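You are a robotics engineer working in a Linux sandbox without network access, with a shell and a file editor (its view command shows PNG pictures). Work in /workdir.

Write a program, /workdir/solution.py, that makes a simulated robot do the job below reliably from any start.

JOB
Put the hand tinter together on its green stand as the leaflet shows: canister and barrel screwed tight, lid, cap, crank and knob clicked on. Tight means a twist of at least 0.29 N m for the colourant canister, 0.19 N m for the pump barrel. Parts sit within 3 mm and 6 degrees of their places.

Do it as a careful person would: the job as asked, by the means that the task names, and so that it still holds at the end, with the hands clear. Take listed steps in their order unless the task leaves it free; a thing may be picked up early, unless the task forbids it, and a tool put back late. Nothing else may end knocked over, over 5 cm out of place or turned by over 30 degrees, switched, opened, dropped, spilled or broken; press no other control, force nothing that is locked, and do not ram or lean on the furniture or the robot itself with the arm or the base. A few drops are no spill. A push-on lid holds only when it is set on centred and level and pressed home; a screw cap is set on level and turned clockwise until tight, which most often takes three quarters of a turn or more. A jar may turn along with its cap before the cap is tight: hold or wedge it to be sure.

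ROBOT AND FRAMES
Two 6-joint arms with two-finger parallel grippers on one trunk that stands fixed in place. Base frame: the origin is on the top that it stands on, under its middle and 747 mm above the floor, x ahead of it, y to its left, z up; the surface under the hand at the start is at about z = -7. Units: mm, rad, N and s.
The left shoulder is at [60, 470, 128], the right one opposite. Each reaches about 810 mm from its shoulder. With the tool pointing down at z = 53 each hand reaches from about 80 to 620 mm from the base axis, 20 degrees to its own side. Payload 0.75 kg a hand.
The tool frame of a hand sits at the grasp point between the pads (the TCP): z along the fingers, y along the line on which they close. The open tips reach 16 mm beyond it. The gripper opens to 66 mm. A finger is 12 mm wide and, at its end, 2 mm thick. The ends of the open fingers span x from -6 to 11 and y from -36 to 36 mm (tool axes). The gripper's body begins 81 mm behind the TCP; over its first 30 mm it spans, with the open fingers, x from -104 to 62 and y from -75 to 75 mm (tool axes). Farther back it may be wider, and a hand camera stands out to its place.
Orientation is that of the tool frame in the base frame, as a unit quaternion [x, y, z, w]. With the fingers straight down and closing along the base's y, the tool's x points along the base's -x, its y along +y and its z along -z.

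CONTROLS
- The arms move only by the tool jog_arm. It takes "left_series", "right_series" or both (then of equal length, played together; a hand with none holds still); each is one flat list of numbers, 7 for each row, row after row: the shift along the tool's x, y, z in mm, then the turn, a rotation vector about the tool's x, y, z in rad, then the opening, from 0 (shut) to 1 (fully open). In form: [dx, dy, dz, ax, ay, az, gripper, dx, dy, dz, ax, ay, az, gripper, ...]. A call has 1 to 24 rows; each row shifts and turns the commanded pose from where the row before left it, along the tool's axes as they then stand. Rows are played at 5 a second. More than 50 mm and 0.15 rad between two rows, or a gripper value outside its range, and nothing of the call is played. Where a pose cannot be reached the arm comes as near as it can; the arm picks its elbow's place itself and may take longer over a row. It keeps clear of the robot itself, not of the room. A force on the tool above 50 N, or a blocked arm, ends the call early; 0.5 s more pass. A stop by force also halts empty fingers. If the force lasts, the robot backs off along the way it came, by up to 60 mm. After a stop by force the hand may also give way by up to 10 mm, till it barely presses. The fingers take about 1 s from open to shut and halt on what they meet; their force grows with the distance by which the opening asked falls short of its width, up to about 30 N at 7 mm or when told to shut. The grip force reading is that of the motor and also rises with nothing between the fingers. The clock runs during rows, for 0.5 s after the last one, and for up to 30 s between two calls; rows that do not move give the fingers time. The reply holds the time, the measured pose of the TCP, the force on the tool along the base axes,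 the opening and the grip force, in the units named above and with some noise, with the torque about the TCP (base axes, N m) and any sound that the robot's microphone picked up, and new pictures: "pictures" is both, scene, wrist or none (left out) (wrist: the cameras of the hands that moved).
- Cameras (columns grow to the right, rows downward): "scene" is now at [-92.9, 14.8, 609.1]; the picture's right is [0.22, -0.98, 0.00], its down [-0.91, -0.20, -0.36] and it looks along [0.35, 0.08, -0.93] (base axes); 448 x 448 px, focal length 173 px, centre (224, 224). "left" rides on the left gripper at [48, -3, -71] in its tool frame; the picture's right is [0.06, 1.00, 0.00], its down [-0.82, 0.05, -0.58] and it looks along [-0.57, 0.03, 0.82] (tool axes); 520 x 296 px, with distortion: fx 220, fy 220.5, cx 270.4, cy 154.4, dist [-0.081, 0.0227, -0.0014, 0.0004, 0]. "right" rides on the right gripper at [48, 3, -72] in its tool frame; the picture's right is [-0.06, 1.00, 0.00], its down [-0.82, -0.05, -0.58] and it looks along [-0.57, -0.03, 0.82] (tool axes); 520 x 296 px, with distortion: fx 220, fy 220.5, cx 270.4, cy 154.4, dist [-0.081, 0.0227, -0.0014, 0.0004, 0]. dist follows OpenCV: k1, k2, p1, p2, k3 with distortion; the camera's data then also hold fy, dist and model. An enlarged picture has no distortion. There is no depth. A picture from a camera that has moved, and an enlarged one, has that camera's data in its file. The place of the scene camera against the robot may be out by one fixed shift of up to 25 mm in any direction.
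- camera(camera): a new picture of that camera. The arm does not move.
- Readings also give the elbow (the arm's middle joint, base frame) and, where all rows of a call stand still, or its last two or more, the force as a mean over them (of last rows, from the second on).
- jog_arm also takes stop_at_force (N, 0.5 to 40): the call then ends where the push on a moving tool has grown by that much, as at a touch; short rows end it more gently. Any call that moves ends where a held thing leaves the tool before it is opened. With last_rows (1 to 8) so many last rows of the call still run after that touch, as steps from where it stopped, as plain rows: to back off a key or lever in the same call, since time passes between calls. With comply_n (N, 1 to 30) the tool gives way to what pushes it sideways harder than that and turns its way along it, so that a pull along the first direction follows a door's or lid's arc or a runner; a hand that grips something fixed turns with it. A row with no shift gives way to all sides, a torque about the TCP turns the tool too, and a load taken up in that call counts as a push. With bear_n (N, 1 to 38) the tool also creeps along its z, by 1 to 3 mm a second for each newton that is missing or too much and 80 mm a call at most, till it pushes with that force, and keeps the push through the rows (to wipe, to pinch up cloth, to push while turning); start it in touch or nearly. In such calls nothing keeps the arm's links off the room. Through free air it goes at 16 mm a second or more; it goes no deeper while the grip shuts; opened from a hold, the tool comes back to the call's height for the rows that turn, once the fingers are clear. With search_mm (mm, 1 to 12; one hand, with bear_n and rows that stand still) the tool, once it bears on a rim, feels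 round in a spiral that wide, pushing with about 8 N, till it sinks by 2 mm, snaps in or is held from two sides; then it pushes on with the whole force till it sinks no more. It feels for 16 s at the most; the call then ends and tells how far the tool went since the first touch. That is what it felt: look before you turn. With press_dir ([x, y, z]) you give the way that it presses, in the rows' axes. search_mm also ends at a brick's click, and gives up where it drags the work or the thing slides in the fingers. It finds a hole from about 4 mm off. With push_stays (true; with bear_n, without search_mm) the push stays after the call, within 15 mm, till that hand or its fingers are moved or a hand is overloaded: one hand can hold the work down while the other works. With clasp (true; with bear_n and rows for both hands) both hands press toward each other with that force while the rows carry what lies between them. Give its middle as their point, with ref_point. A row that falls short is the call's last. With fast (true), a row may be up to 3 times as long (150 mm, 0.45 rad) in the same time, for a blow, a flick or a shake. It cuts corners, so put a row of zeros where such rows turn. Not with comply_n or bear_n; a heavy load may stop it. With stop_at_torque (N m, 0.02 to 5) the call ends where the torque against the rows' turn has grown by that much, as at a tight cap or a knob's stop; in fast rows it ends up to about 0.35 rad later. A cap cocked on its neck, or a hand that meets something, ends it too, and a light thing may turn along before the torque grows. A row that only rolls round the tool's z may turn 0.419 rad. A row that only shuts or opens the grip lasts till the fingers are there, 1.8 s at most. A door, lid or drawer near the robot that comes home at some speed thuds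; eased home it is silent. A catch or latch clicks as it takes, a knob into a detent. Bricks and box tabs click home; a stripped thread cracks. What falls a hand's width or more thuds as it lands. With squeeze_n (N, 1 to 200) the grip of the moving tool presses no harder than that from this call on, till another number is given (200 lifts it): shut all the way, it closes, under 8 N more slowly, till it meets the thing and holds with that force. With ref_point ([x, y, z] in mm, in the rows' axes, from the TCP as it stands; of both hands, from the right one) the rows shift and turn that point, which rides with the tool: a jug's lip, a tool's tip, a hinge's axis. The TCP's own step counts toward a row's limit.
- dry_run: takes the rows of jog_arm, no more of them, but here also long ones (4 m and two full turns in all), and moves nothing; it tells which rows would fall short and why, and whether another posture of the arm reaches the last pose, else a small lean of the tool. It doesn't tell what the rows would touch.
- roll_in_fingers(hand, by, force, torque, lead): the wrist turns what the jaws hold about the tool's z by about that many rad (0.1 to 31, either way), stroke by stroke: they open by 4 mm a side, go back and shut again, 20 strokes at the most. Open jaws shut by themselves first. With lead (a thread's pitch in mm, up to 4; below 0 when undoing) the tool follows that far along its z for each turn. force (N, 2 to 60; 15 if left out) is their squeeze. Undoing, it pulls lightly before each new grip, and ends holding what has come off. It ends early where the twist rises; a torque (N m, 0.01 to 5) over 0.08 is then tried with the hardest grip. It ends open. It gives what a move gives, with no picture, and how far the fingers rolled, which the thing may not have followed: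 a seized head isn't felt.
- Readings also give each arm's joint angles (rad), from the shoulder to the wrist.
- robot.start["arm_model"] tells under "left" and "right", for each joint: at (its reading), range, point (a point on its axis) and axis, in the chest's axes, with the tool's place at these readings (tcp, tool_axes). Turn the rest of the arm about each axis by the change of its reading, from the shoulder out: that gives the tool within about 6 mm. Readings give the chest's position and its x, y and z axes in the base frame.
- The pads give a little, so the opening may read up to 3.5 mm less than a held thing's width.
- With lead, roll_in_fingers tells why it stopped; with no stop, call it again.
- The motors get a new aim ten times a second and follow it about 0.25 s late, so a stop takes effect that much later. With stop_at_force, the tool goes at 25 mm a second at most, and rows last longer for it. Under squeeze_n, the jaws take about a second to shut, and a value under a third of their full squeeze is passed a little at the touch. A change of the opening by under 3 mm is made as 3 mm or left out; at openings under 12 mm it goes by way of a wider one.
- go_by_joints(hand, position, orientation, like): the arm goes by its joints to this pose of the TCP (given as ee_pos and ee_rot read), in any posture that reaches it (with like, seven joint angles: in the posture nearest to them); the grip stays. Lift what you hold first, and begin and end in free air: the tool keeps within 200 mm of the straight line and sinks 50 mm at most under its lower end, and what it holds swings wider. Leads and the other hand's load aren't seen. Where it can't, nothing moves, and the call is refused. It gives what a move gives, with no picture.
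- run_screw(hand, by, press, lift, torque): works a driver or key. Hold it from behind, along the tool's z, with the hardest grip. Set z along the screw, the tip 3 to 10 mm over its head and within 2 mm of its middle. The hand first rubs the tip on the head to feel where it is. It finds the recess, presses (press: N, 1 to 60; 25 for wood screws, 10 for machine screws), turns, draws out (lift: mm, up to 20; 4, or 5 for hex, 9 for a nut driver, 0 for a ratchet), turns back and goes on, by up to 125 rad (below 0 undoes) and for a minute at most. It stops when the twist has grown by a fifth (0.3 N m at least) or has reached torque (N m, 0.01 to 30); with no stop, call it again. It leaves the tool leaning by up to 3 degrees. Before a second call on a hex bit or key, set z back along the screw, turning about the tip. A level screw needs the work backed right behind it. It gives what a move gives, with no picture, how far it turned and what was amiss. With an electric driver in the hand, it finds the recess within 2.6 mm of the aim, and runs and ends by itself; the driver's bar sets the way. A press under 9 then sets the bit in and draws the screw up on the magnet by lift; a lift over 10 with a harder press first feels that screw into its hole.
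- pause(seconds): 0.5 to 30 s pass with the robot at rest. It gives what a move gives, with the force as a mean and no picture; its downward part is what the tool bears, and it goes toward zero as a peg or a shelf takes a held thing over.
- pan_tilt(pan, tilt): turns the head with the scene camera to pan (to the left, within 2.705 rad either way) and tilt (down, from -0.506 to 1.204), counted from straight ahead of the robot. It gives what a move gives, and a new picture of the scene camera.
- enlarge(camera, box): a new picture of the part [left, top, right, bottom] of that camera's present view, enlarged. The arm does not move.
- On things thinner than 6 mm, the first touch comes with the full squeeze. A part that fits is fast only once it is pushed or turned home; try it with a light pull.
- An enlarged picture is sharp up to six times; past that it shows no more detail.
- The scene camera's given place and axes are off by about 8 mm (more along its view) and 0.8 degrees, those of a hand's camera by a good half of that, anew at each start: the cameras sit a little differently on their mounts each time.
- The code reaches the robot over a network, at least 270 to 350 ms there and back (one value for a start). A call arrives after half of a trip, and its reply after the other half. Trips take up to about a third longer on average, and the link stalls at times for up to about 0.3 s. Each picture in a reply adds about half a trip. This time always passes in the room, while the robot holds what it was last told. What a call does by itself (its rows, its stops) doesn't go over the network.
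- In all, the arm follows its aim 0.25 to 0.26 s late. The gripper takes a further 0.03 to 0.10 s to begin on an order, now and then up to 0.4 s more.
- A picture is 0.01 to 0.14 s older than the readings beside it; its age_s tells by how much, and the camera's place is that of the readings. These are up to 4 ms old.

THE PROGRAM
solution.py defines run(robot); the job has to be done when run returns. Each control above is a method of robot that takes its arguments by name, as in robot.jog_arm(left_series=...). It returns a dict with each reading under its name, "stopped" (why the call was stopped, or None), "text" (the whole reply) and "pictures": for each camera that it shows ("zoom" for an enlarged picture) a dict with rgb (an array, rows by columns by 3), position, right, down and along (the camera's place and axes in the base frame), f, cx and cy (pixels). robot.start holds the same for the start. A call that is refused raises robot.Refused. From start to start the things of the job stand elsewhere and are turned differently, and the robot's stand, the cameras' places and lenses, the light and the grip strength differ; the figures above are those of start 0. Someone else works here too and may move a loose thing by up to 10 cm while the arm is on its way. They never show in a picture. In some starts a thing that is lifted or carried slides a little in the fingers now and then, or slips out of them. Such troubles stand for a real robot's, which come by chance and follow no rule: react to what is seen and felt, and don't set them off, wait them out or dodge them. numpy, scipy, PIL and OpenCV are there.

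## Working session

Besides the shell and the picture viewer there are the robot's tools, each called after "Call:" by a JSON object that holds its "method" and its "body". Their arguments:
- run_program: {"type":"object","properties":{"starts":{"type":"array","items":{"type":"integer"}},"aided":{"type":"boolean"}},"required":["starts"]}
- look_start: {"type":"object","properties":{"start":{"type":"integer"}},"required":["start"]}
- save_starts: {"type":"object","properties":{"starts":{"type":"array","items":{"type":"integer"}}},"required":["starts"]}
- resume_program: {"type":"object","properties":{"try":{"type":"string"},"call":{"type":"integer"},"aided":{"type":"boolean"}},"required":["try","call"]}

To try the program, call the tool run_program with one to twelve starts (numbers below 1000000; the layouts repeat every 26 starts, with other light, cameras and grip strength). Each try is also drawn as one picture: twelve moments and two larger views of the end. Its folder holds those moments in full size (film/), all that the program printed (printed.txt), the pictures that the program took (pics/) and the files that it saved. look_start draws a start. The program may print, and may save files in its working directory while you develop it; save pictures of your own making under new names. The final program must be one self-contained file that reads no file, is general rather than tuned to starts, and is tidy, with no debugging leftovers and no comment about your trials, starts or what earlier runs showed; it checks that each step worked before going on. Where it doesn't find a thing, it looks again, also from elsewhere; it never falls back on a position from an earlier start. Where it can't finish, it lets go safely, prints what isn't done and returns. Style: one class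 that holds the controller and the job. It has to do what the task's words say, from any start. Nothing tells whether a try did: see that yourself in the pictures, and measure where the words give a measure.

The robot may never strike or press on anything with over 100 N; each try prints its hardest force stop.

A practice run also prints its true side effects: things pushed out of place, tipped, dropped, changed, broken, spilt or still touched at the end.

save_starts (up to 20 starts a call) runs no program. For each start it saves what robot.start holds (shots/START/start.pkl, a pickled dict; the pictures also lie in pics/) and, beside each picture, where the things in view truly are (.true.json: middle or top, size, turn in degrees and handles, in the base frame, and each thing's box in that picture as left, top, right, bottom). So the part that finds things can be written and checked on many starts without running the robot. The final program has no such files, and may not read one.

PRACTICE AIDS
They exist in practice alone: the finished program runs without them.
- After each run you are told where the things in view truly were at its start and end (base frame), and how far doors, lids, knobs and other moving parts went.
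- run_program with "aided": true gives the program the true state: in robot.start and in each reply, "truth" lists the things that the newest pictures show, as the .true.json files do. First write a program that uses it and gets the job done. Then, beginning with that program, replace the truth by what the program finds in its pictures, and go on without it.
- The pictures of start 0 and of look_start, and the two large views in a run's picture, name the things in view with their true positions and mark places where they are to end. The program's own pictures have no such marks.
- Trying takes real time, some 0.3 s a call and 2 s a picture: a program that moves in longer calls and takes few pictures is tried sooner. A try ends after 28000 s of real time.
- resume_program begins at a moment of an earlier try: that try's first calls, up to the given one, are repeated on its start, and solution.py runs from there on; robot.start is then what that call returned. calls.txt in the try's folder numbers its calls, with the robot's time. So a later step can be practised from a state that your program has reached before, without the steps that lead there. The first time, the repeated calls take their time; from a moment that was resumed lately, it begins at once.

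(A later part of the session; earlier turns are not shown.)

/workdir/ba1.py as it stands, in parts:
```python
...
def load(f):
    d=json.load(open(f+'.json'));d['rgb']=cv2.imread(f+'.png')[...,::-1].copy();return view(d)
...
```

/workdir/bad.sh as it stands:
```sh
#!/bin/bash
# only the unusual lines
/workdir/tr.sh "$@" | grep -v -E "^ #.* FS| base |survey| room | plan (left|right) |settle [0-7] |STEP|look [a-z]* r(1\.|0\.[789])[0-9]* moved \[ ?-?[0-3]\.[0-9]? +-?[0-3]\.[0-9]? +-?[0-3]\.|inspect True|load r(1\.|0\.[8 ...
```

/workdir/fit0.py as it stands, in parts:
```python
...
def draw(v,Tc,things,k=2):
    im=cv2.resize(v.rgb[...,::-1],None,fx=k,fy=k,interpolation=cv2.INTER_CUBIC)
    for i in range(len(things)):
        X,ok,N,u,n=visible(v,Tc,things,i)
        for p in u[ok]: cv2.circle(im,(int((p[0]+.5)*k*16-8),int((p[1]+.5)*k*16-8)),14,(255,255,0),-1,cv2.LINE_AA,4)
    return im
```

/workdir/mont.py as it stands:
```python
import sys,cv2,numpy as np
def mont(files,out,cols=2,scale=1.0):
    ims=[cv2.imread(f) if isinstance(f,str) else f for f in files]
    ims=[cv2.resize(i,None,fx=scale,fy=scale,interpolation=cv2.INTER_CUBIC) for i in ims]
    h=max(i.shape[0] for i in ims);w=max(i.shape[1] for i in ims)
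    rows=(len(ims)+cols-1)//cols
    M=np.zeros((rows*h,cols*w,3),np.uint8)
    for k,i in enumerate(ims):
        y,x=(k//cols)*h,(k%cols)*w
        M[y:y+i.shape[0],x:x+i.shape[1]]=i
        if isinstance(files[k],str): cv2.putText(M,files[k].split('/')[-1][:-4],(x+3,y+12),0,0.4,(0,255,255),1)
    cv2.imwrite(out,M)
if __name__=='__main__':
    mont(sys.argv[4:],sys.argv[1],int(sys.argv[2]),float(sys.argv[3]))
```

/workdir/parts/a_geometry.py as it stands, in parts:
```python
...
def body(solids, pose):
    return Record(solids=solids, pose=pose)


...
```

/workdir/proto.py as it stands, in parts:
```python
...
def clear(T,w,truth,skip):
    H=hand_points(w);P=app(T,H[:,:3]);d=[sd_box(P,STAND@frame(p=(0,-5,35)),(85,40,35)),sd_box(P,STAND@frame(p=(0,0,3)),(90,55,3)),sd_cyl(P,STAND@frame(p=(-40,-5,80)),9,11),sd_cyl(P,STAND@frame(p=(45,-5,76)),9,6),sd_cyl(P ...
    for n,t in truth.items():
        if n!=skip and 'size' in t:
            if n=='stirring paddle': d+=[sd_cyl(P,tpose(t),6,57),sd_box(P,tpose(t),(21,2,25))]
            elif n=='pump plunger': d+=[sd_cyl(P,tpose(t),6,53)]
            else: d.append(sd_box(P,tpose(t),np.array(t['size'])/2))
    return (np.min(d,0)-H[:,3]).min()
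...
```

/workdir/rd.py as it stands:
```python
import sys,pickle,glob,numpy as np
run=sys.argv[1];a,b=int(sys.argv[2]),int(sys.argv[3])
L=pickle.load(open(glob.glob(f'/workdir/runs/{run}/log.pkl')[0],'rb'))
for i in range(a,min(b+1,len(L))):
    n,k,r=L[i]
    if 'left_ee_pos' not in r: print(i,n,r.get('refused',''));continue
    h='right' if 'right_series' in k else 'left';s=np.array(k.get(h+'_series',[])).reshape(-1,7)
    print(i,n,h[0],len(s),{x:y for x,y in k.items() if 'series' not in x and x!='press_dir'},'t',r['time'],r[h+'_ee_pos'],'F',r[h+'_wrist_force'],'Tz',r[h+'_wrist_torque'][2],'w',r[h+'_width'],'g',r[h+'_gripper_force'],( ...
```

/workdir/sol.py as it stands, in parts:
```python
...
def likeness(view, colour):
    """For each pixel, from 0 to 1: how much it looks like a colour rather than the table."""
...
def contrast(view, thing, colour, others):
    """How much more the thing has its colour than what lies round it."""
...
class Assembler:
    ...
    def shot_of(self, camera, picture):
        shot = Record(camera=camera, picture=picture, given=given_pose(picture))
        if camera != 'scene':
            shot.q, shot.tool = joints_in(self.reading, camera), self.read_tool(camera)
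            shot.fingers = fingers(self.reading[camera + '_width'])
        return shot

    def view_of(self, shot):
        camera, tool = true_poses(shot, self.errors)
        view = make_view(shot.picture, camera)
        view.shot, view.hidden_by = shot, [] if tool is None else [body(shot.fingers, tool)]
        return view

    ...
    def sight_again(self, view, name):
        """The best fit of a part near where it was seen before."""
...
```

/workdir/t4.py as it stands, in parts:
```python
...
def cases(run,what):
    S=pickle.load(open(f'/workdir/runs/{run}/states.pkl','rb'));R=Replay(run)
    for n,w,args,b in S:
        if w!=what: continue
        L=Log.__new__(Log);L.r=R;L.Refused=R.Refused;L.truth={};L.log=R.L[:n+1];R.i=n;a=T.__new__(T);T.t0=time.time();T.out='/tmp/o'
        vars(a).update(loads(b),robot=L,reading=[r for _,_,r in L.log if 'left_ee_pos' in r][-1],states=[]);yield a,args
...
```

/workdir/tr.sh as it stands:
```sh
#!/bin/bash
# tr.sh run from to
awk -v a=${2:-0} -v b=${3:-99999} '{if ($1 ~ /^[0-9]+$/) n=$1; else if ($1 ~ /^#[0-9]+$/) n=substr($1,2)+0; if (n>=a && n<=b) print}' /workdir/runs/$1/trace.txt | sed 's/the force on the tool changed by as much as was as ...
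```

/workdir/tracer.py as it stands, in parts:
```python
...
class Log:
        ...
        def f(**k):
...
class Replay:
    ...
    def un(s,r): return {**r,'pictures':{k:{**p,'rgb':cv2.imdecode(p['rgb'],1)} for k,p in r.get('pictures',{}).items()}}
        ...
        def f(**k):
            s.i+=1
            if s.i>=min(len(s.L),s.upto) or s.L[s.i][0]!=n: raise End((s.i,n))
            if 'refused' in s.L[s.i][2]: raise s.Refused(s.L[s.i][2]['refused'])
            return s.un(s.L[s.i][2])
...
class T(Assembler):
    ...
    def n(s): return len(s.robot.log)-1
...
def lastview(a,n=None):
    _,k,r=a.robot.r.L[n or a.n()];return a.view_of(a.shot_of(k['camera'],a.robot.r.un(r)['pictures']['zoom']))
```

Call:
{"method": "run_program", "body": {"starts": [0,1,3,4,8,10], "aided": true}}

```text
start 0: the program ran to its end; ended at 241 s after 126 calls; force stops 0; side effects: none; picture: runs/039_start0/film.png
truly, at the start (base frame, mm): canister seal middle [108.0, 219.0, -3.0], turned 175.0 degrees; stirring paddle middle [330.0, 59.0, 53.0], turned -94.0 degrees; pump valve middle [259.0, 96.0, 5.0], turned 145.0 degrees; pump plunger middle [326.0, -6.0, 50.0], turned -94.0 degrees; dose collar middle [431.0, 124.0, 0.0], turned -102.0 degrees; colourant canister middle [74.0, 133.0, 21.0], turned 30.0 degrees; canister lid middle [403.0, 389.0, 1.0], turned -79.0 degrees; stirring crank middle [167.0, 374.0, 1.0], turned -126.0 degrees; pump barrel middle [218.0, -85.0, 10.0], turned -91.0 degrees; barrel cap middle [145.0, 1.0, 1.0], turned 88.0 degrees; plunger knob middle [315.0, 148.0, 6.0], turned 84.0 degrees; leaflet middle [544.0, -561.0, 125.0], turned -94.0 degrees; teal t-shirt middle [323.0, -337.0, 24.0], its own corners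 (two of the hem, then the upper outer ends) [[244.0, -337.0, -6.0], [316.0, -333.0, -6.0], [366.0, -439.0, -6.0], [273.0, -257.0, -6.0]], the middle of its top edge [405.0, -365.0, -3.0], 20% lying open; leaflet middle [600.0, 272.0, 125.0], turned -95.0 degrees
truly, at the end (base frame, mm): canister seal middle [242.0, 260.0, 67.0], turned -154.0 degrees; stirring paddle middle [330.0, 59.0, 53.0], turned -94.0 degrees; pump valve middle [259.0, 96.0, 5.0], turned 145.0 degrees; pump plunger middle [326.0, -6.0, 50.0], turned -94.0 degrees; dose collar middle [431.0, 124.0, 0.0], turned -102.0 degrees; colourant canister middle [74.0, 133.0, 21.0], turned 30.0 degrees; canister lid middle [403.0, 389.0, 1.0], turned -79.0 degrees; stirring crank middle [167.0, 374.0, 1.0], turned -126.0 degrees; pump barrel middle [218.0, -85.0, 10.0], turned -91.0 degrees; barrel cap middle [145.0, 1.0, 1.0], turned 88.0 degrees; plunger knob middle [315.0, 148.0, 6.0], turned 84.0 degrees; teal t-shirt middle [323.0, -337.0, 24.0], its own corners (two of the hem, then the upper outer ends) [[244.0, -337.0, -6.0], [316.0, -333.0, -6.0], [366.0, -439.0, -6.0], [273.0, -257.0, -6.0]], the middle of its top edge [405.0, -365.0, -3.0], 20% lying open; leaflet middle [544.0, -561.0, 125.0], turned -94.0 degrees
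todo 10

start 1: the program ran to its end; ended at 1018 s after 507 calls; force stops 2, the hardest at 72 N; side effects: none; picture: runs/039_start1/film.png
truly, at the start (base frame, mm): canister seal middle [215.0, -12.0, -1.0], turned -115.0 degrees; stirring paddle middle [278.0, -32.0, 55.0], turned -92.0 degrees; pump valve middle [213.0, -148.0, 7.0], turned -30.0 degrees; pump plunger middle [276.0, -97.0, 52.0], turned -92.0 degrees; dose collar middle [87.0, -14.0, 2.0], turned -140.0 degrees; colourant canister middle [29.0, 147.0, 23.0], turned 32.0 degrees; canister lid middle [317.0, 224.0, 3.0], turned -56.0 degrees; stirring crank middle [284.0, 417.0, 4.0], turned -166.0 degrees; pump barrel middle [201.0, -214.0, 12.0], turned -28.0 degrees; barrel cap middle [4.0, -204.0, 3.0], turned -88.0 degrees; plunger knob middle [240.0, 260.0, 8.0], turned 140.0 degrees; leaflet middle [566.0, 14.0, 128.0], turned -92.0 degrees; teal t-shirt middle [282.0, -428.0, 27.0], its own corners (two of the hem, then the upper outer ends) [[203.0, -430.0, -4.0], [275.0, -423.0, -4.0], [327.0, -528.0, -4.0], [230.0, -349.0, -4.0]], the middle of its top edge [365.0, -453.0, 0.0], 20% lying open
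truly, at the end (base frame, mm): stirring paddle middle [185.0, 167.0, 146.0], turned -90.0 degrees; pump valve middle [182.0, 82.0, 78.0], turned 72.0 degrees; pump plunger middle [276.0, -97.0, 52.0], turned -92.0 degrees; dose collar middle [87.0, -14.0, 2.0], turned -140.0 degrees; colourant canister middle [185.0, 167.0, 125.0], turned 27.0 degrees; canister lid middle [185.0, 167.0, 181.0], turned -58.0 degrees; stirring crank middle [185.0, 151.0, 205.0], turned -91.0 degrees; pump barrel middle [201.0, -214.0, 12.0], turned -28.0 degrees; barrel cap middle [4.0, -204.0, 3.0], turned -88.0 degrees; plunger knob middle [240.0, 260.0, 8.0], turned 140.0 degrees; teal t-shirt middle [282.0, -428.0, 27.0], its own corners (two of the hem, then the upper outer ends) [[203.0, -430.0, -4.0], [275.0, -423.0, -4.0], [327.0, -528.0, -4.0], [230.0, -349.0, -4.0]], the middle of its top edge [365.0, -453.0, 0.0], 20% lying open; leaflet middle [510.0, -646.0, 128.0], turned -92.0 degrees
todo 5

start 3: the program ran to its end; ended at 1999 s after 916 calls; force stops 0; side effects: none; picture: runs/039_start3/film.png
truly, at the start (base frame, mm): canister seal middle [360.0, 109.0, 0.0], turned -55.0 degrees; stirring paddle middle [327.0, -46.0, 56.0], turned -93.0 degrees; pump plunger middle [324.0, -111.0, 53.0], turned -93.0 degrees; dose collar middle [68.0, 46.0, 3.0], turned 13.0 degrees; colourant canister middle [204.0, 269.0, 24.0], turned -118.0 degrees; canister lid middle [376.0, 211.0, 4.0], turned -134.0 degrees; stirring crank middle [93.0, 152.0, 5.0], turned 17.0 degrees; pump barrel middle [43.0, -145.0, 13.0], turned -52.0 degrees; barrel cap middle [407.0, -24.0, 4.0], turned 159.0 degrees; plunger knob middle [411.0, -151.0, 9.0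], turned -59.0 degrees; leaflet middle [593.0, 105.0, 128.0], turned -81.0 degrees; teal t-shirt middle [327.0, -442.0, 28.0], its own corners (two of the hem, then the upper outer ends) [[248.0, -443.0, -3.0], [320.0, -437.0, -3.0], [372.0, -542.0, -3.0], [276.0, -363.0, -3.0]], the middle of its top edge [410.0, -468.0, 1.0], 20% lying open
truly, at the end (base frame, mm): canister seal middle [235.0, 154.0, 70.0], turned -48.0 degrees; stirring paddle middle [236.0, 153.0, 147.0], turned -93.0 degrees; pump plunger middle [324.0, -111.0, 53.0], turned -93.0 degrees; dose collar middle [68.0, 46.0, 3.0], turned 13.0 degrees; colourant canister middle [236.0, 154.0, 126.0], turned 83.0 degrees; canister lid middle [236.0, 154.0, 181.0], turned -141.0 degrees; stirring crank middle [235.0, 138.0, 206.0], turned -93.0 degrees; pump barrel middle [232.0, 69.0, 113.0], turned -133.0 degrees; barrel cap middle [407.0, -24.0, 4.0], turned 159.0 degrees; plunger knob middle [411.0, -151.0, 9.0], turned -59.0 degrees; teal t-shirt middle [327.0, -442.0, 28.0], its own corners (two of the hem, then the upper outer ends) [[248.0, -443.0, -3.0], [320.0, -437.0, -3.0], [372.0, -542.0, -3.0], [276.0, -363.0, -3.0]], the middle of its top edge [410.0, -468.0, 1.0], 20% lying open; leaflet middle [553.0, -661.0, 128.0], turned -93.0 degrees
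todo 4

start 4: the program ran to its end; ended at 556 s after 314 calls; force stops 1, the hardest at 55 N; side effects: none; picture: runs/039_start4/film.png
truly, at the start (base frame, mm): canister seal middle [16.0, 180.0, -1.0], turned 164.0 degrees; stirring paddle middle [300.0, 12.0, 56.0], turned -76.0 degrees; pump valve middle [279.0, 130.0, 7.0], turned 98.0 degrees; pump plunger middle [315.0, -51.0, 52.0], turned -76.0 degrees; dose collar middle [81.0, 157.0, 2.0], turned -14.0 degrees; colourant canister middle [233.0, 297.0, 23.0], turned 21.0 degrees; canister lid middle [308.0, 210.0, 4.0], turned 30.0 degrees; stirring crank middle [226.0, 392.0, 4.0], turned -62.0 degrees; pump barrel middle [104.0, -248.0, 12.0], turned 127.0 degrees; barrel cap middle [400.0, 43.0, 4.0], turned 92.0 degrees; plunger knob middle [409.0, -59.0, 8.0], turned 167.0 degrees; leaflet middle [552.0, 177.0, 128.0], turned -75.0 degrees; teal t-shirt middle [412.0, -368.0, 27.0], its own corners (two of the hem, then the upper outer ends) [[336.0, -391.0, -3.0], [404.0, -365.0, -3.0], [483.0, -451.0, -4.0], [340.0, -306.0, -4.0]], the middle of its top edge [498.0, -369.0, 0.0], 20% lying open
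truly, at the end (base frame, mm): stirring paddle middle [156.0, 177.0, 147.0], turned -77.0 degrees; pump valve middle [176.0, 95.0, 78.0], turned 113.0 degrees; pump plunger middle [315.0, -51.0, 52.0], turned -76.0 degrees; dose collar middle [81.0, 157.0, 2.0], turned -14.0 degrees; colourant canister middle [156.0, 178.0, 126.0], turned 23.0 degrees; canister lid middle [156.0, 178.0, 181.0], turned 13.0 degrees; stirring crank middle [160.0, 162.0, 206.0], turned -76.0 degrees; pump barrel middle [104.0, -248.0, 12.0], turned 127.0 degrees; barrel cap middle [400.0, 43.0, 4.0], turned 92.0 degrees; plunger knob middle [409.0, -59.0, 8.0], turned 167.0 degrees; teal t-shirt middle [412.0, -368.0, 27.0], its own corners (two of the hem, then the upper outer ends) [[336.0, -391.0, -3.0], [404.0, -365.0, -3.0], [483.0, -451.0, -4.0], [340.0, -306.0, -4.0]], the middle of its top edge [498.0, -369.0, 0.0], 20% lying open
todo 5

start 8: the program ran to its end; ended at 980 s after 502 calls; force stops 0; side effects: none; picture: runs/039_start8/film.png
truly, at the start (base frame, mm): canister seal middle [123.0, 131.0, -4.0], turned 170.0 degrees; stirring paddle middle [339.0, -43.0, 52.0], turned -95.0 degrees; pump plunger middle [333.0, -108.0, 49.0], turned -95.0 degrees; dose collar middle [270.0, -232.0, -1.0], turned 83.0 degrees; colourant canister middle [62.0, 271.0, 20.0], turned 39.0 degrees; canister lid middle [304.0, 306.0, 0.0], turned 134.0 degrees; stirring crank middle [351.0, 93.0, 1.0], turned 53.0 degrees; pump barrel middle [122.0, -37.0, 9.0], turned -106.0 degrees; barrel cap middle [420.0, 148.0, 0.0], turned 25.0 degrees; plunger knob middle [373.0, 23.0, 5.0], turned 120.0 degrees; leaflet middle [601.0, 96.0, 124.0], turned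 -108.0 degrees; teal t-shirt middle [323.0, -439.0, 24.0], its own corners (two of the hem, then the upper outer ends) [[244.0, -437.0, -7.0], [316.0, -434.0, -7.0], [363.0, -541.0, -7.0], [275.0, -358.0, -7.0]], the middle of its top edge [404.0, -468.0, -3.0], 20% lying open
truly, at the end (base frame, mm): canister seal middle [256.0, 160.0, 66.0], turned -180.0 degrees; stirring paddle middle [256.0, 159.0, 143.0], turned -95.0 degrees; pump valve middle [249.0, 75.0, 75.0], turned 164.0 degrees; pump plunger middle [333.0, -108.0, 49.0], turned -95.0 degrees; dose collar middle [270.0, -232.0, -1.0], turned 83.0 degrees; colourant canister middle [256.0, 160.0, 122.0], turned 98.0 degrees; canister lid middle [256.0, 160.0, 177.0], turned 144.0 degrees; stirring crank middle [255.0, 144.0, 202.0], turned -95.0 degrees; pump barrel middle [120.0, 123.0, 39.0], turned -89.0 degrees; barrel cap middle [420.0, 148.0, 0.0], turned 25.0 degrees; plunger knob middle [373.0, 23.0, 5.0], turned 120.0 degrees; teal t-shirt middle [323.0, -439.0, 24.0], its own corners (two of the hem, then the upper outer ends) [[244.0, -437.0, -7.0], [316.0, -434.0, -7.0], [363.0, -541.0, -7.0], [275.0, -358.0, -7.0]], the middle of its top edge [404.0, -468.0, -3.0], 20% lying open; leaflet middle [539.0, -668.0, 124.0], turned -95.0 degrees
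todo 5

start 10: the program ran to its end; ended at 1059 s after 537 calls; force stops 0; side effects: none; picture: runs/039_start10/film.png
truly, at the start (base frame, mm): canister seal middle [157.0, 67.0, -3.0], turned 17.0 degrees; stirring paddle middle [371.0, -5.0, 54.0], turned -91.0 degrees; pump valve middle [514.0, -37.0, 5.0], turned -67.0 degrees; pump plunger middle [370.0, -70.0, 50.0], turned -91.0 degrees; dose collar middle [466.0, 7.0, 0.0], turned -105.0 degrees; colourant canister middle [313.0, 314.0, 21.0], turned 137.0 degrees; canister lid middle [430.0, 250.0, 2.0], turned -5.0 degrees; stirring crank middle [382.0, 493.0, 2.0], turned 146.0 degrees; pump barrel middle [96.0, -25.0, 10.0], turned -114.0 degrees; barrel cap middle [144.0, 232.0, 2.0], turned -7.0 degrees; plunger knob middle [236.0, -99.0, 6.0], turned -4.0 degrees; leaflet middle [637.0, 243.0, 126.0], turned -86.0 degrees; teal t-shirt middle [385.0, -401.0, 25.0], its own corners (two of the hem, then the upper outer ends) [[306.0, -404.0, -5.0], [378.0, -396.0, -6.0], [433.0, -499.0, -6.0], [331.0, -323.0, -6.0]], the middle of its top edge [468.0, -424.0, -2.0], 20% lying open
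truly, at the end (base frame, mm): stirring paddle middle [273.0, 191.0, 145.0], turned -93.0 degrees; pump valve middle [272.0, 106.0, 76.0], turned 7.0 degrees; pump plunger middle [370.0, -70.0, 50.0], turned -91.0 degrees; dose collar middle [466.0, 7.0, 0.0], turned -105.0 degrees; colourant canister middle [273.0, 191.0, 124.0], turned -152.0 degrees; canister lid middle [273.0, 191.0, 179.0], turned -51.0 degrees; stirring crank middle [273.0, 176.0, 204.0], turned -91.0 degrees; pump barrel middle [96.0, -25.0, 10.0], turned -114.0 degrees; barrel cap middle [144.0, 232.0, 2.0], turned -7.0 degrees; plunger knob middle [236.0, -99.0, 6.0], turned -4.0 degrees; teal t-shirt middle [385.0, -401.0, 25.0], its own corners (two of the hem, then the upper outer ends) [[306.0, -404.0, -5.0], [378.0, -396.0, -6.0], [433.0, -499.0, -6.0], [331.0, -323.0, -6.0]], the middle of its top edge [468.0, -424.0, -2.0], 20% lying open
todo 5
```

```bash
cd /workdir && for s in 0 1 4; do echo "== $s"; ./bad.sh 039_start$s | grep -v " cal " | tail -22; done
```

```text
== 0
 66 t139 inspect False r0.99 s0.94 sh1.00 [-0. 0.1 15.9] [-5.1 27. -3.6] T [4. 4.] yaw-76 tilt28 foot76
 69 t145 inspect False r0.89 s0.85 sh1.00 [ 0. 0.4 14.6] [-4.1 27.3 0. ] T [3. 3.] yaw-76 tilt28 foot76
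 80 t167 inspect False r0.98 s0.93 sh1.00 [-0.2 0.2 15.3] [-10.5 24.2 -2. ] T [5. 4.] yaw-73 tilt27 foot76
 83 t172 inspect False r0.94 s0.89 sh0.95 [ 0.1 0.1 14.7] [-10.6 24.6 -2. ] T [4. 4.] yaw-73 tilt27 foot76
seal: it is not home
 85 t176 inspect False r0.91 s0.86 sh1.00 [ 0. 0.1 14.5] [-10.7 24.3 -3.3] T [4. 4.] yaw-73 tilt27 foot76
 88 t179 inspect False r0.97 s0.93 sh1.00 [ 0.2 0.3 14.4] [-9.6 25. 1.6] T [4. 4.] yaw-73 tilt27 foot76
 100 t201 take left score -8.5 slant 0 site 8 w 36.4 [244.3 251.6 93.5]
Giving up: the canister could not be fitted. Not done: canister, paddle, lid, crank, valve, barrel, plunger, cap, collar, knob.
 126 t241 END ['canister', 'paddle', 'lid', 'crank', 'valve', 'barrel', 'plunger', 'cap', 'collar', 'knob'] 270s cpu 31
== 1
 393 t769 look barrel LOST
 393 t769 search barrel
 404 t799 look barrel LOST
 404 t799 search barrel
 412 t810 plan NONE
 416 t829 look barrel r0.79 moved [ 33.2 -62.7 0.1] tilt 93 sunk -0.1
 423 t856 look barrel LOST
 423 t856 search barrel
 433 t868 plan NONE
 437 t885 look barrel LOST
 437 t885 search barrel
 465 t929 plan NONE
barrel: no hand can get at it
 466 t933 search barrel
 494 t979 plan NONE
 #500 the force on the tool passed its limit at 72 N (the readings F [-11.7, -2.5, -0.5] Tz 0.01 w 65.0 
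barrel: the hand met something
 502 t1006 plan NONE
 #504 the force on the tool passed its limit at 72 N (the readings F [0.8, 0.4, -0.5] Tz -0.01 w 63.5 
barrel: the hand met something
Giving up: the barrel could not be fitted. Not done: barrel, plunger, cap, collar, knob.
 507 t1018 END ['barrel', 'plunger', 'cap', 'collar', 'knob'] 1090s cpu 117
== 4
 93 t202 load r1.20 sh0.76 [-1.6 0. 0.4] [0. 1.6 0.1]
 #114 the force on the tool passed its limit at 55 N (the readings F [0.2, 1.2, -0.1] Tz -0.01 w 65.7 
 114 t232 screw sum 0.0 
canister: the hand met something
 #144 the torque grew by the amount asked F [-0.7, -0.4, 3.2] Tz -0.08 w 54.7 
 152 t316 screw sum 19.3 5.8/0.07 5.8/0.09 5.8/0.13 1.6/-0.08 0.4/0.80
 288 t515 take left score -4.6 slant 30 site 18 w 14.4 [289.4 125.3 22.5]
Giving up: the barrel could not be fitted. Not done: barrel, plunger, cap, collar, knob.
 314 t556 END ['barrel', 'plunger', 'cap', 'collar', 'knob'] 624s cpu 38
```

```bash
cd /workdir && ./tr.sh 039_start0 48 66;  ./tr.sh 039_start0 101 130 | tail -14; python3 rd.py 039_start0 55 65 | cut -c1-110; python3 rd.py 039_start4 110 115 | cut -c1-130; ./tr.sh 039_start4 308 320;  python3 rd.py 039_start1 498 504 | cut -c1-120; grep -h " room " runs/039_start1/trace.txt
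```

```text
 52 t122 settle 2 [ 0.7 -0.4 -3.8] [ 0.1 0.5 -3.5]
 62 t134 lower 10 [-39.5 0.4 67.7] ok F [-2.2, 2.7, 13.2]
 66 t139 base s0.87 sh0.41 [-0.2 0.5 -0.2]
 66 t139 inspect False r0.99 s0.94 sh1.00 [-0. 0.1 15.9] [-5.1 27. -3.6] T [4. 4.] yaw-76 tilt28 foot76
 102 t203 load r0.94 sh0.80 [ 0. 0. -0.7] [-0.3 2.1 -0.1]
 102 t203 base s0.85 sh0.42 [-0.5 0.5 0.1]
 107 t210 settle 2 [-0. 0.5 -5.1] [-0.4 0.6 -4.9]
 117 t223 lower 10 [-39.8 0.2 67.9] ok F [-2.6, 1.3, 9.6]
 121 t227 base s0.88 sh0.47 [-0.7 0.4 0.1]
 121 t227 inspect True r0.89 s0.84 sh1.00 [-0.3 -0.4 0.4] [ 0.2 -0.3 0.1] T [2. 3.] yaw-61 tilt0 foot71
 121 t227 STEP canister 259s
canister: there is no room for the hand
 123 t232 STEP canister 262s
canister: there is no room for the hand
 124 t234 STEP canister 264s
canister: there is no room for the hand
Giving up: the canister could not be fitted. Not done: canister, paddle, lid, crank, valve, barrel, plunger, cap, collar, knob.
 126 t241 END ['canister', 'paddle', 'lid', 'crank', 'valve', 'barrel', 'plunger', 'cap', 'collar', 'knob'] 270s cpu 31
55 jog_arm l 2 {} t 125.2 [237.6, 251.4, 97.7] F [-0.8, 0.5, 0.9] Tz 0.01 w 36.9 g 3.0 
56 jog_arm l 2 {} t 126.4 [238.6, 250.3, 95.2] F [2.5, -1.3, 2.6] Tz -0.06 w 36.9 g 1.9 
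57 jog_arm l 2 {} t 127.6 [238.6, 249.9, 92.0] F [1.0, -0.2, 4.2] Tz -0.05 w 36.9 g 2.5 
58 jog_arm l 2 {} t 128.8 [238.6, 249.9, 89.1] F [-1.1, -0.6, 4.5] Tz 0.01 w 36.9 g 2.1 
59 jog_arm l 2 {} t 130.1 [238.5, 250.1, 86.8] F [-0.7, -0.3, 4.4] Tz 0.01 w 36.9 g 2.9 
60 jog_arm l 2 {} t 131.2 [238.5, 249.9, 83.9] F [-0.1, 0.2, 3.8] Tz -0.03 w 36.7 g 1.8 
61 jog_arm l 2 {} t 133.0 [238.8, 250.3, 80.3] F [0.3, 0.2, 3.7] Tz 0.01 w 34.3 g 4.9 
62 jog_arm l 2 {} t 134.2 [238.7, 250.3, 79.1] F [-2.2, 2.7, 13.2] Tz 0.04 w 34.1 g 4.5 
63 jog_arm l 1 {} t 135.2 [238.7, 250.3, 79.2] F [-0.5, 0.3, 3.1] Tz 0.01 w 33.8 g 4.1 
64 jog_arm l 1 {} t 136.4 [238.8, 250.6, 79.3] F [-1.4, 0.6, 0.8] Tz 0.06 w 52.0 g 0.0 
65 jog_arm l 7 {} t 138.6 [238.0, 250.7, 128.6] F [-0.8, 1.0, -2.5] Tz -0.05 w 52.0 g 0.1 
110 jog_arm l 1 {} t 222.2 [161.9, 186.5, 141.7] F [-1.8, 0.6, -0.2] Tz 0.1 w 66.1 g 0.1 
111 jog_arm l 7 {} t 224.5 [204.8, 210.0, 155.8] F [-3.3, 2.7, -0.1] Tz 0.05 w 66.1 g 0.1 
112 enlarge 
113 jog_arm l 1 {} t 226.0 [204.9, 210.0, 155.8] F [-4.1, 1.2, -0.7] Tz 0.04 w 66.1 g 0.1 
114 jog_arm l 24 {} t 231.8 [176.3, 235.9, 167.6] F [0.2, 1.2, -0.1] Tz -0.01 w 65.7 g 0.2 the force on the tool passed
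115 go_by_joints l 0 {'hand': 'left', 'position': [177.9811816526924, 235.05541866246548, 175.24043115197864], 'like': [0.76334396
 308 t539 base s0.90 sh0.34 [-0.5 0.1 -0.3]
 308 t539 inspect True r0.81 s0.80 sh0.43 [-0. 0.1 -0. ] [-0. 0. -1.2] T [-2. -2.] yaw-171 tilt0 foot71
 308 t539 STEP barrel 612s
barrel: there is no room for the hand
 310 t544 STEP barrel 615s
barrel: there is no room for the hand
 311 t546 STEP barrel 617s
barrel: there is no room for the hand
Giving up: the barrel could not be fitted. Not done: barrel, plunger, cap, collar, knob.
 314 t556 END ['barrel', 'plunger', 'cap', 'collar', 'knob'] 624s cpu 38
498 jog_arm r 1 {} t 994.5 [220.7, -561.7, 327.7] F [1.1, -0.2, 2.2] Tz -0.05 w 66.1 g 0.0 
499 jog_arm r 24 {} t 1000.3 [624.2, -343.3, 319.6] F [-9.0, -2.6, -5.7] Tz 0.02 w 66.1 g 0.1 
500 jog_arm r 9 {} t 1002.5 [667.4, -334.1, 263.3] F [-11.7, -2.5, -0.5] Tz 0.01 w 65.0 g 0.1 the force on the tool pass
501 go_by_joints l 0 {'hand': 'right', 'position': [665.0519850126051, -334.83541698895675, 282.58201558036984], 'like':
502 jog_arm r 7 {} t 1005.8 [639.3, -339.7, 309.1] F [7.5, 1.9, 3.2] Tz 0.07 w 66.1 g 0.0 
503 jog_arm r 1 {} t 1007.1 [639.2, -339.8, 309.1] F [7.0, 1.5, 3.9] Tz 0.03 w 66.1 g 0.1 
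504 jog_arm r 8 {} t 1009.1 [667.8, -332.4, 272.7] F [0.8, 0.4, -0.5] Tz -0.01 w 63.5 g 0.2 the force on the tool passed
  12 t8 room [([579.0, 18.0], 1.22), ([521.0, -640.0], 0.76)]
  35 t91 room [([564.0, 20.0], 1.23), ([512.0, -639.0], 0.77)]
```

```bash
cd /workdir && ./tr.sh 039_start1 355 394 | grep -E "look|plan|survey|cal" | cut -c1-150; ./tr.sh 039_start1 0 36 | grep survey; ls runs/039_start1/film | tr '\n' ' '; python3 mont.py /tmp/m.jpg 3 1 runs/039_start1/v03[6-9]*_look.jpg runs/039_start1/v04[0-3]*_look.jpg; for s in 3 8 10; do echo "== $s"; ./bad.sh 039_start$s | grep -v " cal " | tail -24; done
```

```text
 379 t731 cal right 12 [ 0.5 -0.1 0.1 1.1 -1.4 6.6] [ 4.7 -1.3 3.6] stand [180.3 126. -5.4] -92.2
 382 t738 survey right {'barrel': None}
 382 t738 look barrel LOST
 390 t749 survey scene {'barrel': 1.03, 'plunger': 0.64, 'cap': 0.95, 'collar': 1.07, 'knob': 0.98}
 390 t749 plan right via [180. -60.] z1.0 -18.8 3.8s
 393 t769 survey right {'barrel': None}
 393 t769 look barrel LOST
 35 t91 survey scene {'seal': 1.04, 'canister': 0.91, 'paddle': 0.78, 'lid': 1.05, 'crank': 1.14, 'valve': 0.98, 'barrel': 1.0, 'plunger': 0.71, 'cap': 0.95, 'collar': 1.07, 'knob': 1.02}
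00_0s.png 01_23s.png 02_69s.png 03_119s.png 04_180s.png 05_249s.png 06_345s.png 07_473s.png 08_652s.png 09_769s.png 10_902s.png 11_1018s.png == 3
 802 t1669 search plunger
 813 t1700 look plunger LOST
plunger: its place stays unsure
 814 t1703 search plunger
 825 t1733 look plunger LOST
 825 t1733 search plunger
 836 t1764 look plunger LOST
 836 t1764 search plunger
 847 t1795 look plunger LOST
 847 t1795 search plunger
 858 t1827 look plunger LOST
 858 t1827 search plunger
 869 t1858 look plunger LOST
 869 t1858 search plunger
 880 t1890 look plunger LOST
 880 t1890 search plunger
 891 t1921 look plunger LOST
 891 t1921 search plunger
 902 t1953 look plunger LOST
 902 t1953 search plunger
 913 t1984 look plunger LOST
plunger: its place stays unsure
Giving up: the plunger could not be fitted. Not done: plunger, cap, collar, knob.
 916 t1998 END ['plunger', 'cap', 'collar', 'knob'] 2031s cpu 234
== 8
 #133 the torque grew by the amount asked F [1.0, 1.0, 0.7] Tz -0.64 w 54.5 
 141 t302 screw sum 19.3 5.8/0.08 5.8/0.08 5.8/0.06 1.6/-0.64 0.4/0.13
 242 t458 load r0.81 sh0.74 [0.6 0.2 3.5] [ -0. -17.9 -0.1]
 363 t691 look barrel LOST
 363 t691 search barrel
 377 t733 look barrel r0.61 moved [0.2 0.1 0.2] tilt 93 sunk 0.8
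 389 t764 load r1.05 sh1.00 [-0.3 -0.3 0.8] [-0. 4. -0.3]
 405 t798 look barrel LOST
 405 t798 search barrel
 432 t842 look barrel LOST
 432 t842 search barrel
 463 t898 look barrel r0.60 moved [ -15.2 -114.6 -67. ] tilt 93 sunk 0.3
 463 t898 plan NONE
 466 t908 look barrel r0.66 moved [-6.5 -3.6 -0.5] tilt 93 sunk -0.2
 466 t908 plan NONE
 469 t913 look barrel LOST
 469 t913 search barrel
Giving up: the barrel could not be fitted. Not done: barrel, plunger, cap, collar, knob.
 502 t979 END ['barrel', 'plunger', 'cap', 'collar', 'knob'] 1086s cpu 134
== 10
 #115 left hand out of reach, approached as far as the arm can: row 1 (row 1: the arm would meet the robot's body; short by 5.0 mm and 0.0 r
 #159 the torque grew by the amount asked F [-0.4, 0.7, 4.9] Tz -0.88 w 54.9 
 167 t350 screw sum 19.3 5.8/0.11 5.8/0.11 5.8/0.08 1.6/-0.88 0.4/0.62
 195 t395 settle 9 [-2.1 -1.4 -6.5] [-1.6 -1.9 -4.7]
 228 t441 look lid r1.11 moved [ 40.1 -31.4 -0. ] tilt 0 sunk 0.2
 300 t562 lower 4 [-39.1 -0.5 206.5] HIGH F [-1.2, 3.3, 6.9]
 329 t603 search valve
 417 t797 look barrel LOST
 417 t797 search barrel
 449 t868 look barrel LOST
 449 t868 search barrel
 481 t934 look barrel r0.55 moved [-1.4 0.6 2.3] tilt 93 sunk 0.8
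 483 t940 look barrel LOST
 483 t940 search barrel
 530 t1036 look barrel LOST
 530 t1036 search barrel
 530 t1036 slow route 1.5
barrel: there is no free way
 531 t1041 search barrel
barrel: there is no free way
 532 t1044 search barrel
barrel: there is no free way
Giving up: the barrel could not be fitted. Not done: barrel, plunger, cap, collar, knob.
 537 t1059 END ['barrel', 'plunger', 'cap', 'collar', 'knob'] 1144s cpu 125
```

View /tmp/m.jpg

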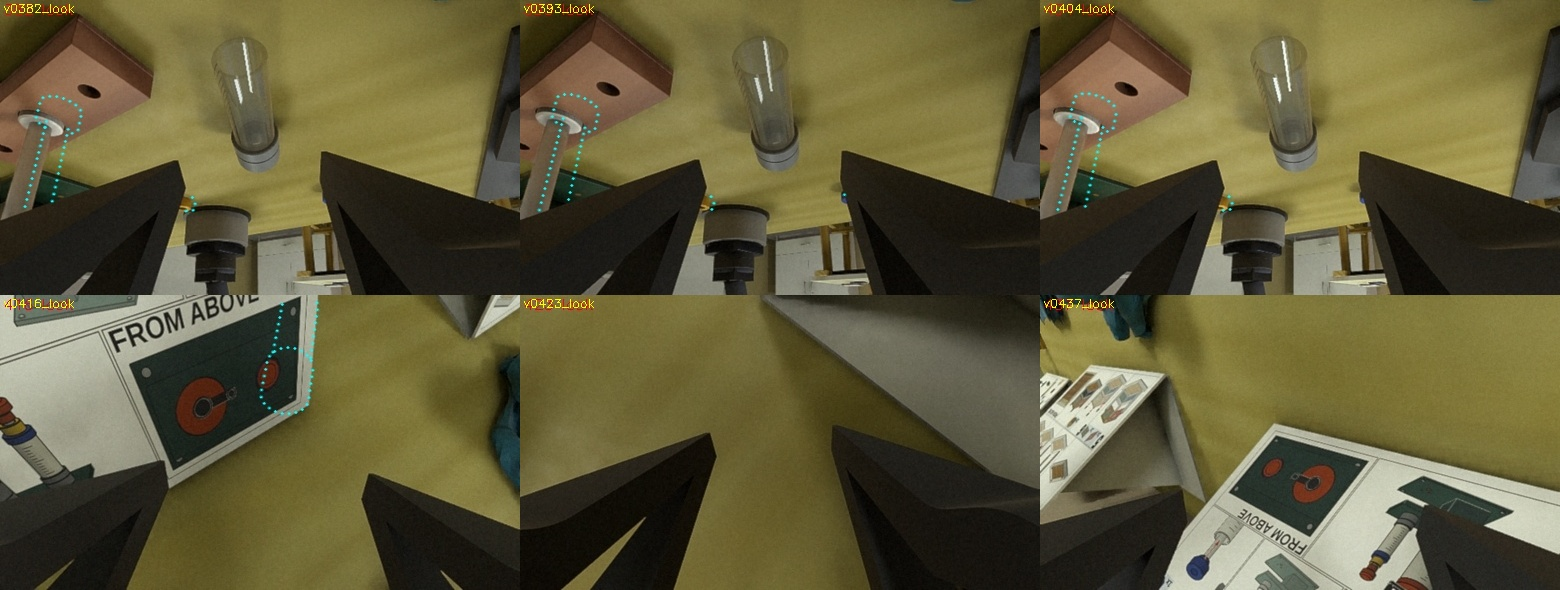

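```bash
cd /workdir && cat > t7.py <<'E'
from t4 import *
F=[];rt=sol.rated
def spy(v,k,f,o): f=rt(v,k,f,o);f.c=contrast(v,f,k.colour,o);f.S=f.solids;F.append(f);return f
sol.rated=spy
ims=[]
for spec in sys.argv[1:]:
    run,ns=spec.split(':');ns=[int(x) for x in ns.split(',')]
    for a,(side,name,r) in cases(run,'look_over'):
        if a.n()+1 not in ns: continue
        v=lastview(a,a.n()+1);F.clear();f=a.sight_again(v,name);old=a.loose[name]
        print(run,a.n()+1,name,' | '.join('r%.2f s%.2f a%.2f c%.2f sh%.1f %s'%(f.rating,f.support,f.all_round,f.c,f.shown,(f.place-old.place).round()) for f in F))
        b=max(F,key=lambda f:f.support);ims.append(np.vstack([draw(v,[body(b.S,b.pose)],1,others=False),cv2.cvtColor(np.uint8(255*likeness(v,KINDS[name].colour)),cv2.COLOR_GRAY2BGR)]))
cv2.imwrite('/tmp/m.jpg',cv2.resize(np.hstack(ims),None,fx=min(1,3.4/len(ims)),fy=min(1,3.4/len(ims)),interpolation=cv2.INTER_AREA))
E
python3 t7.py 039_start1:382 039_start3:813 039_start8:363,405 039_start10:417
```

```text
039_start1 382 barrel r0.34 s0.31 a0.30 c0.44 sh1.0 [-1. -1. -1.] | r0.32 s0.46 a0.41 c0.28 sh1.0 [-426.  233.   -1.] | r0.15 s0.55 a0.48 c0.11 sh1.0 [-423.  232.   -1.] | r0.29 s0.43 a0.40 c0.27 sh1.0 [-414.  234.   -1.]
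039_start3 813 plunger r0.00 s0.82 a0.85 c0.00 sh0.7 [-1.  2. -1.] | r0.00 s0.82 a0.85 c0.00 sh0.7 [-1.  2. -1.]
039_start8 363 barrel r0.49 s0.72 a0.71 c0.28 sh1.0 [0. 0. 0.] | r0.21 s0.32 a0.30 c0.26 sh1.0 [-3. -7. -0.] | r0.07 s0.18 a0.24 c0.15 sh1.0 [199. 833.  -1.] | r0.00 s0.00 a0.00 c-0.00 sh0.0 [ 8494. 33902.  1598.]
039_start8 405 barrel r0.35 s0.66 a0.67 c0.21 sh1.0 [ 0.  0. -1.] | r0.35 s0.64 a0.66 c0.22 sh1.0 [ 0.  0. -1.] | r0.00 s0.18 a0.17 c0.00 sh0.3 [113.  24. -31.] | r0.00 s0.14 a0.11 c0.00 sh0.5 [  5. -59. -31.]
039_start10 417 barrel r0.26 s0.38 a0.37 c0.27 sh1.0 [-1.  1.  1.] | r0.46 s0.69 a0.65 c0.27 sh1.0 [-4.  3.  1.] | r0.01 s0.14 a0.15 c0.03 sh1.0 [ 371. 1640.   -0.] | r0.00 s0.14 a0.12 c0.01 sh1.0 [268. 862.  -0.]
```

View /tmp/m.jpg

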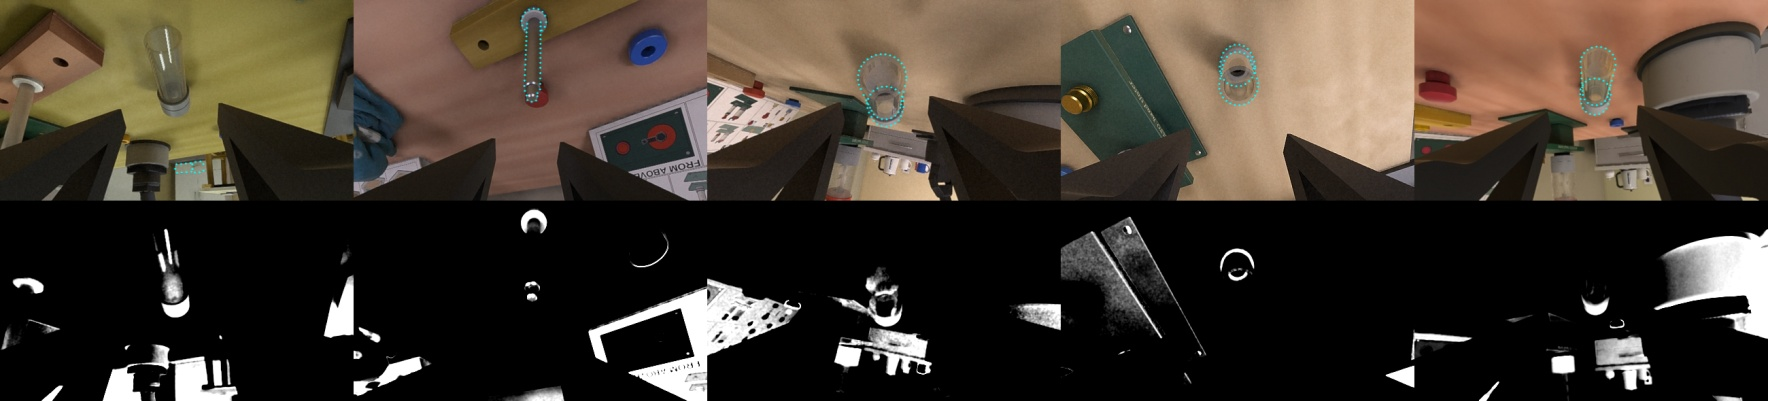

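```bash
cd /workdir && python3 - <<'E'
import json,glob
for s in range(13):
    o={}
    for f in glob.glob(f'shots/{s}/**/*.true.json',recursive=True):
        d=json.load(open(f));d=d if isinstance(d,list) else d.get('things',d)
        for t in d:
            if 'leaflet' in t['name']: o[tuple(t['centre'])]=(t['size'],t['yaw'])
    print(s,o)
E
python3 - <<'E'
from t4 import *
R=Replay('039_start1');a=list(cases('039_start1','step'))[0][0];ims=[]
for n,k,r in R.L[:8]:
    if n=='pan_tilt': v=a.view_of(a.shot_of('scene',R.un(r)['pictures']['scene']));ims.append(draw(v,a.furniture,1,others=False))
cv2.imwrite('/tmp/a.jpg',np.hstack(ims[1:]))
im=cv2.imread('runs/039_start1/film/10_902s.png');print(im.shape);im=cv2.resize(im,None,fx=448/im.shape[0],fy=448/im.shape[0]);cv2.imwrite('/tmp/m.jpg',np.hstack([ims[1],ims[2],im[:,:700]]))
E
```

```text
0 {(544.0, -561.0, 125.0): ([420.0, 193.0, 265.0], -94.0), (600.0, 272.0, 125.0): ([420.0, 193.0, 265.0], -95.0)}
1 {(566.0, 14.0, 128.0): ([420.0, 193.0, 265.0], -92.0)}
2 {(614.0, -597.0, 128.0): ([420.0, 193.0, 265.0], -85.0), (596.0, 115.0, 128.0): ([420.0, 193.0, 265.0], -87.0)}
3 {(593.0, 105.0, 128.0): ([420.0, 193.0, 265.0], -81.0)}
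4 {(552.0, 177.0, 128.0): ([420.0, 193.0, 265.0], -75.0)}
5 {(523.0, 342.0, 129.0): ([420.0, 193.0, 265.0], -80.0)}
6 {(427.0, -568.0, 123.0): ([420.0, 193.0, 265.0], -105.0)}
7 {(673.0, -503.0, 125.0): ([420.0, 193.0, 265.0], -84.0)}
8 {(601.0, 96.0, 124.0): ([420.0, 193.0, 265.0], -108.0)}
9 {(588.0, -617.0, 124.0): ([420.0, 193.0, 265.0], -92.0)}
10 {(637.0, 243.0, 126.0): ([420.0, 193.0, 265.0], -86.0)}
11 {(612.0, 58.0, 131.0): ([420.0, 193.0, 265.0], -102.0)}
12 {(595.0, -553.0, 127.0): ([420.0, 193.0, 265.0], -93.0), (619.0, 144.0, 127.0): ([420.0, 193.0, 265.0], -88.0)}
(400, 640, 3)
```

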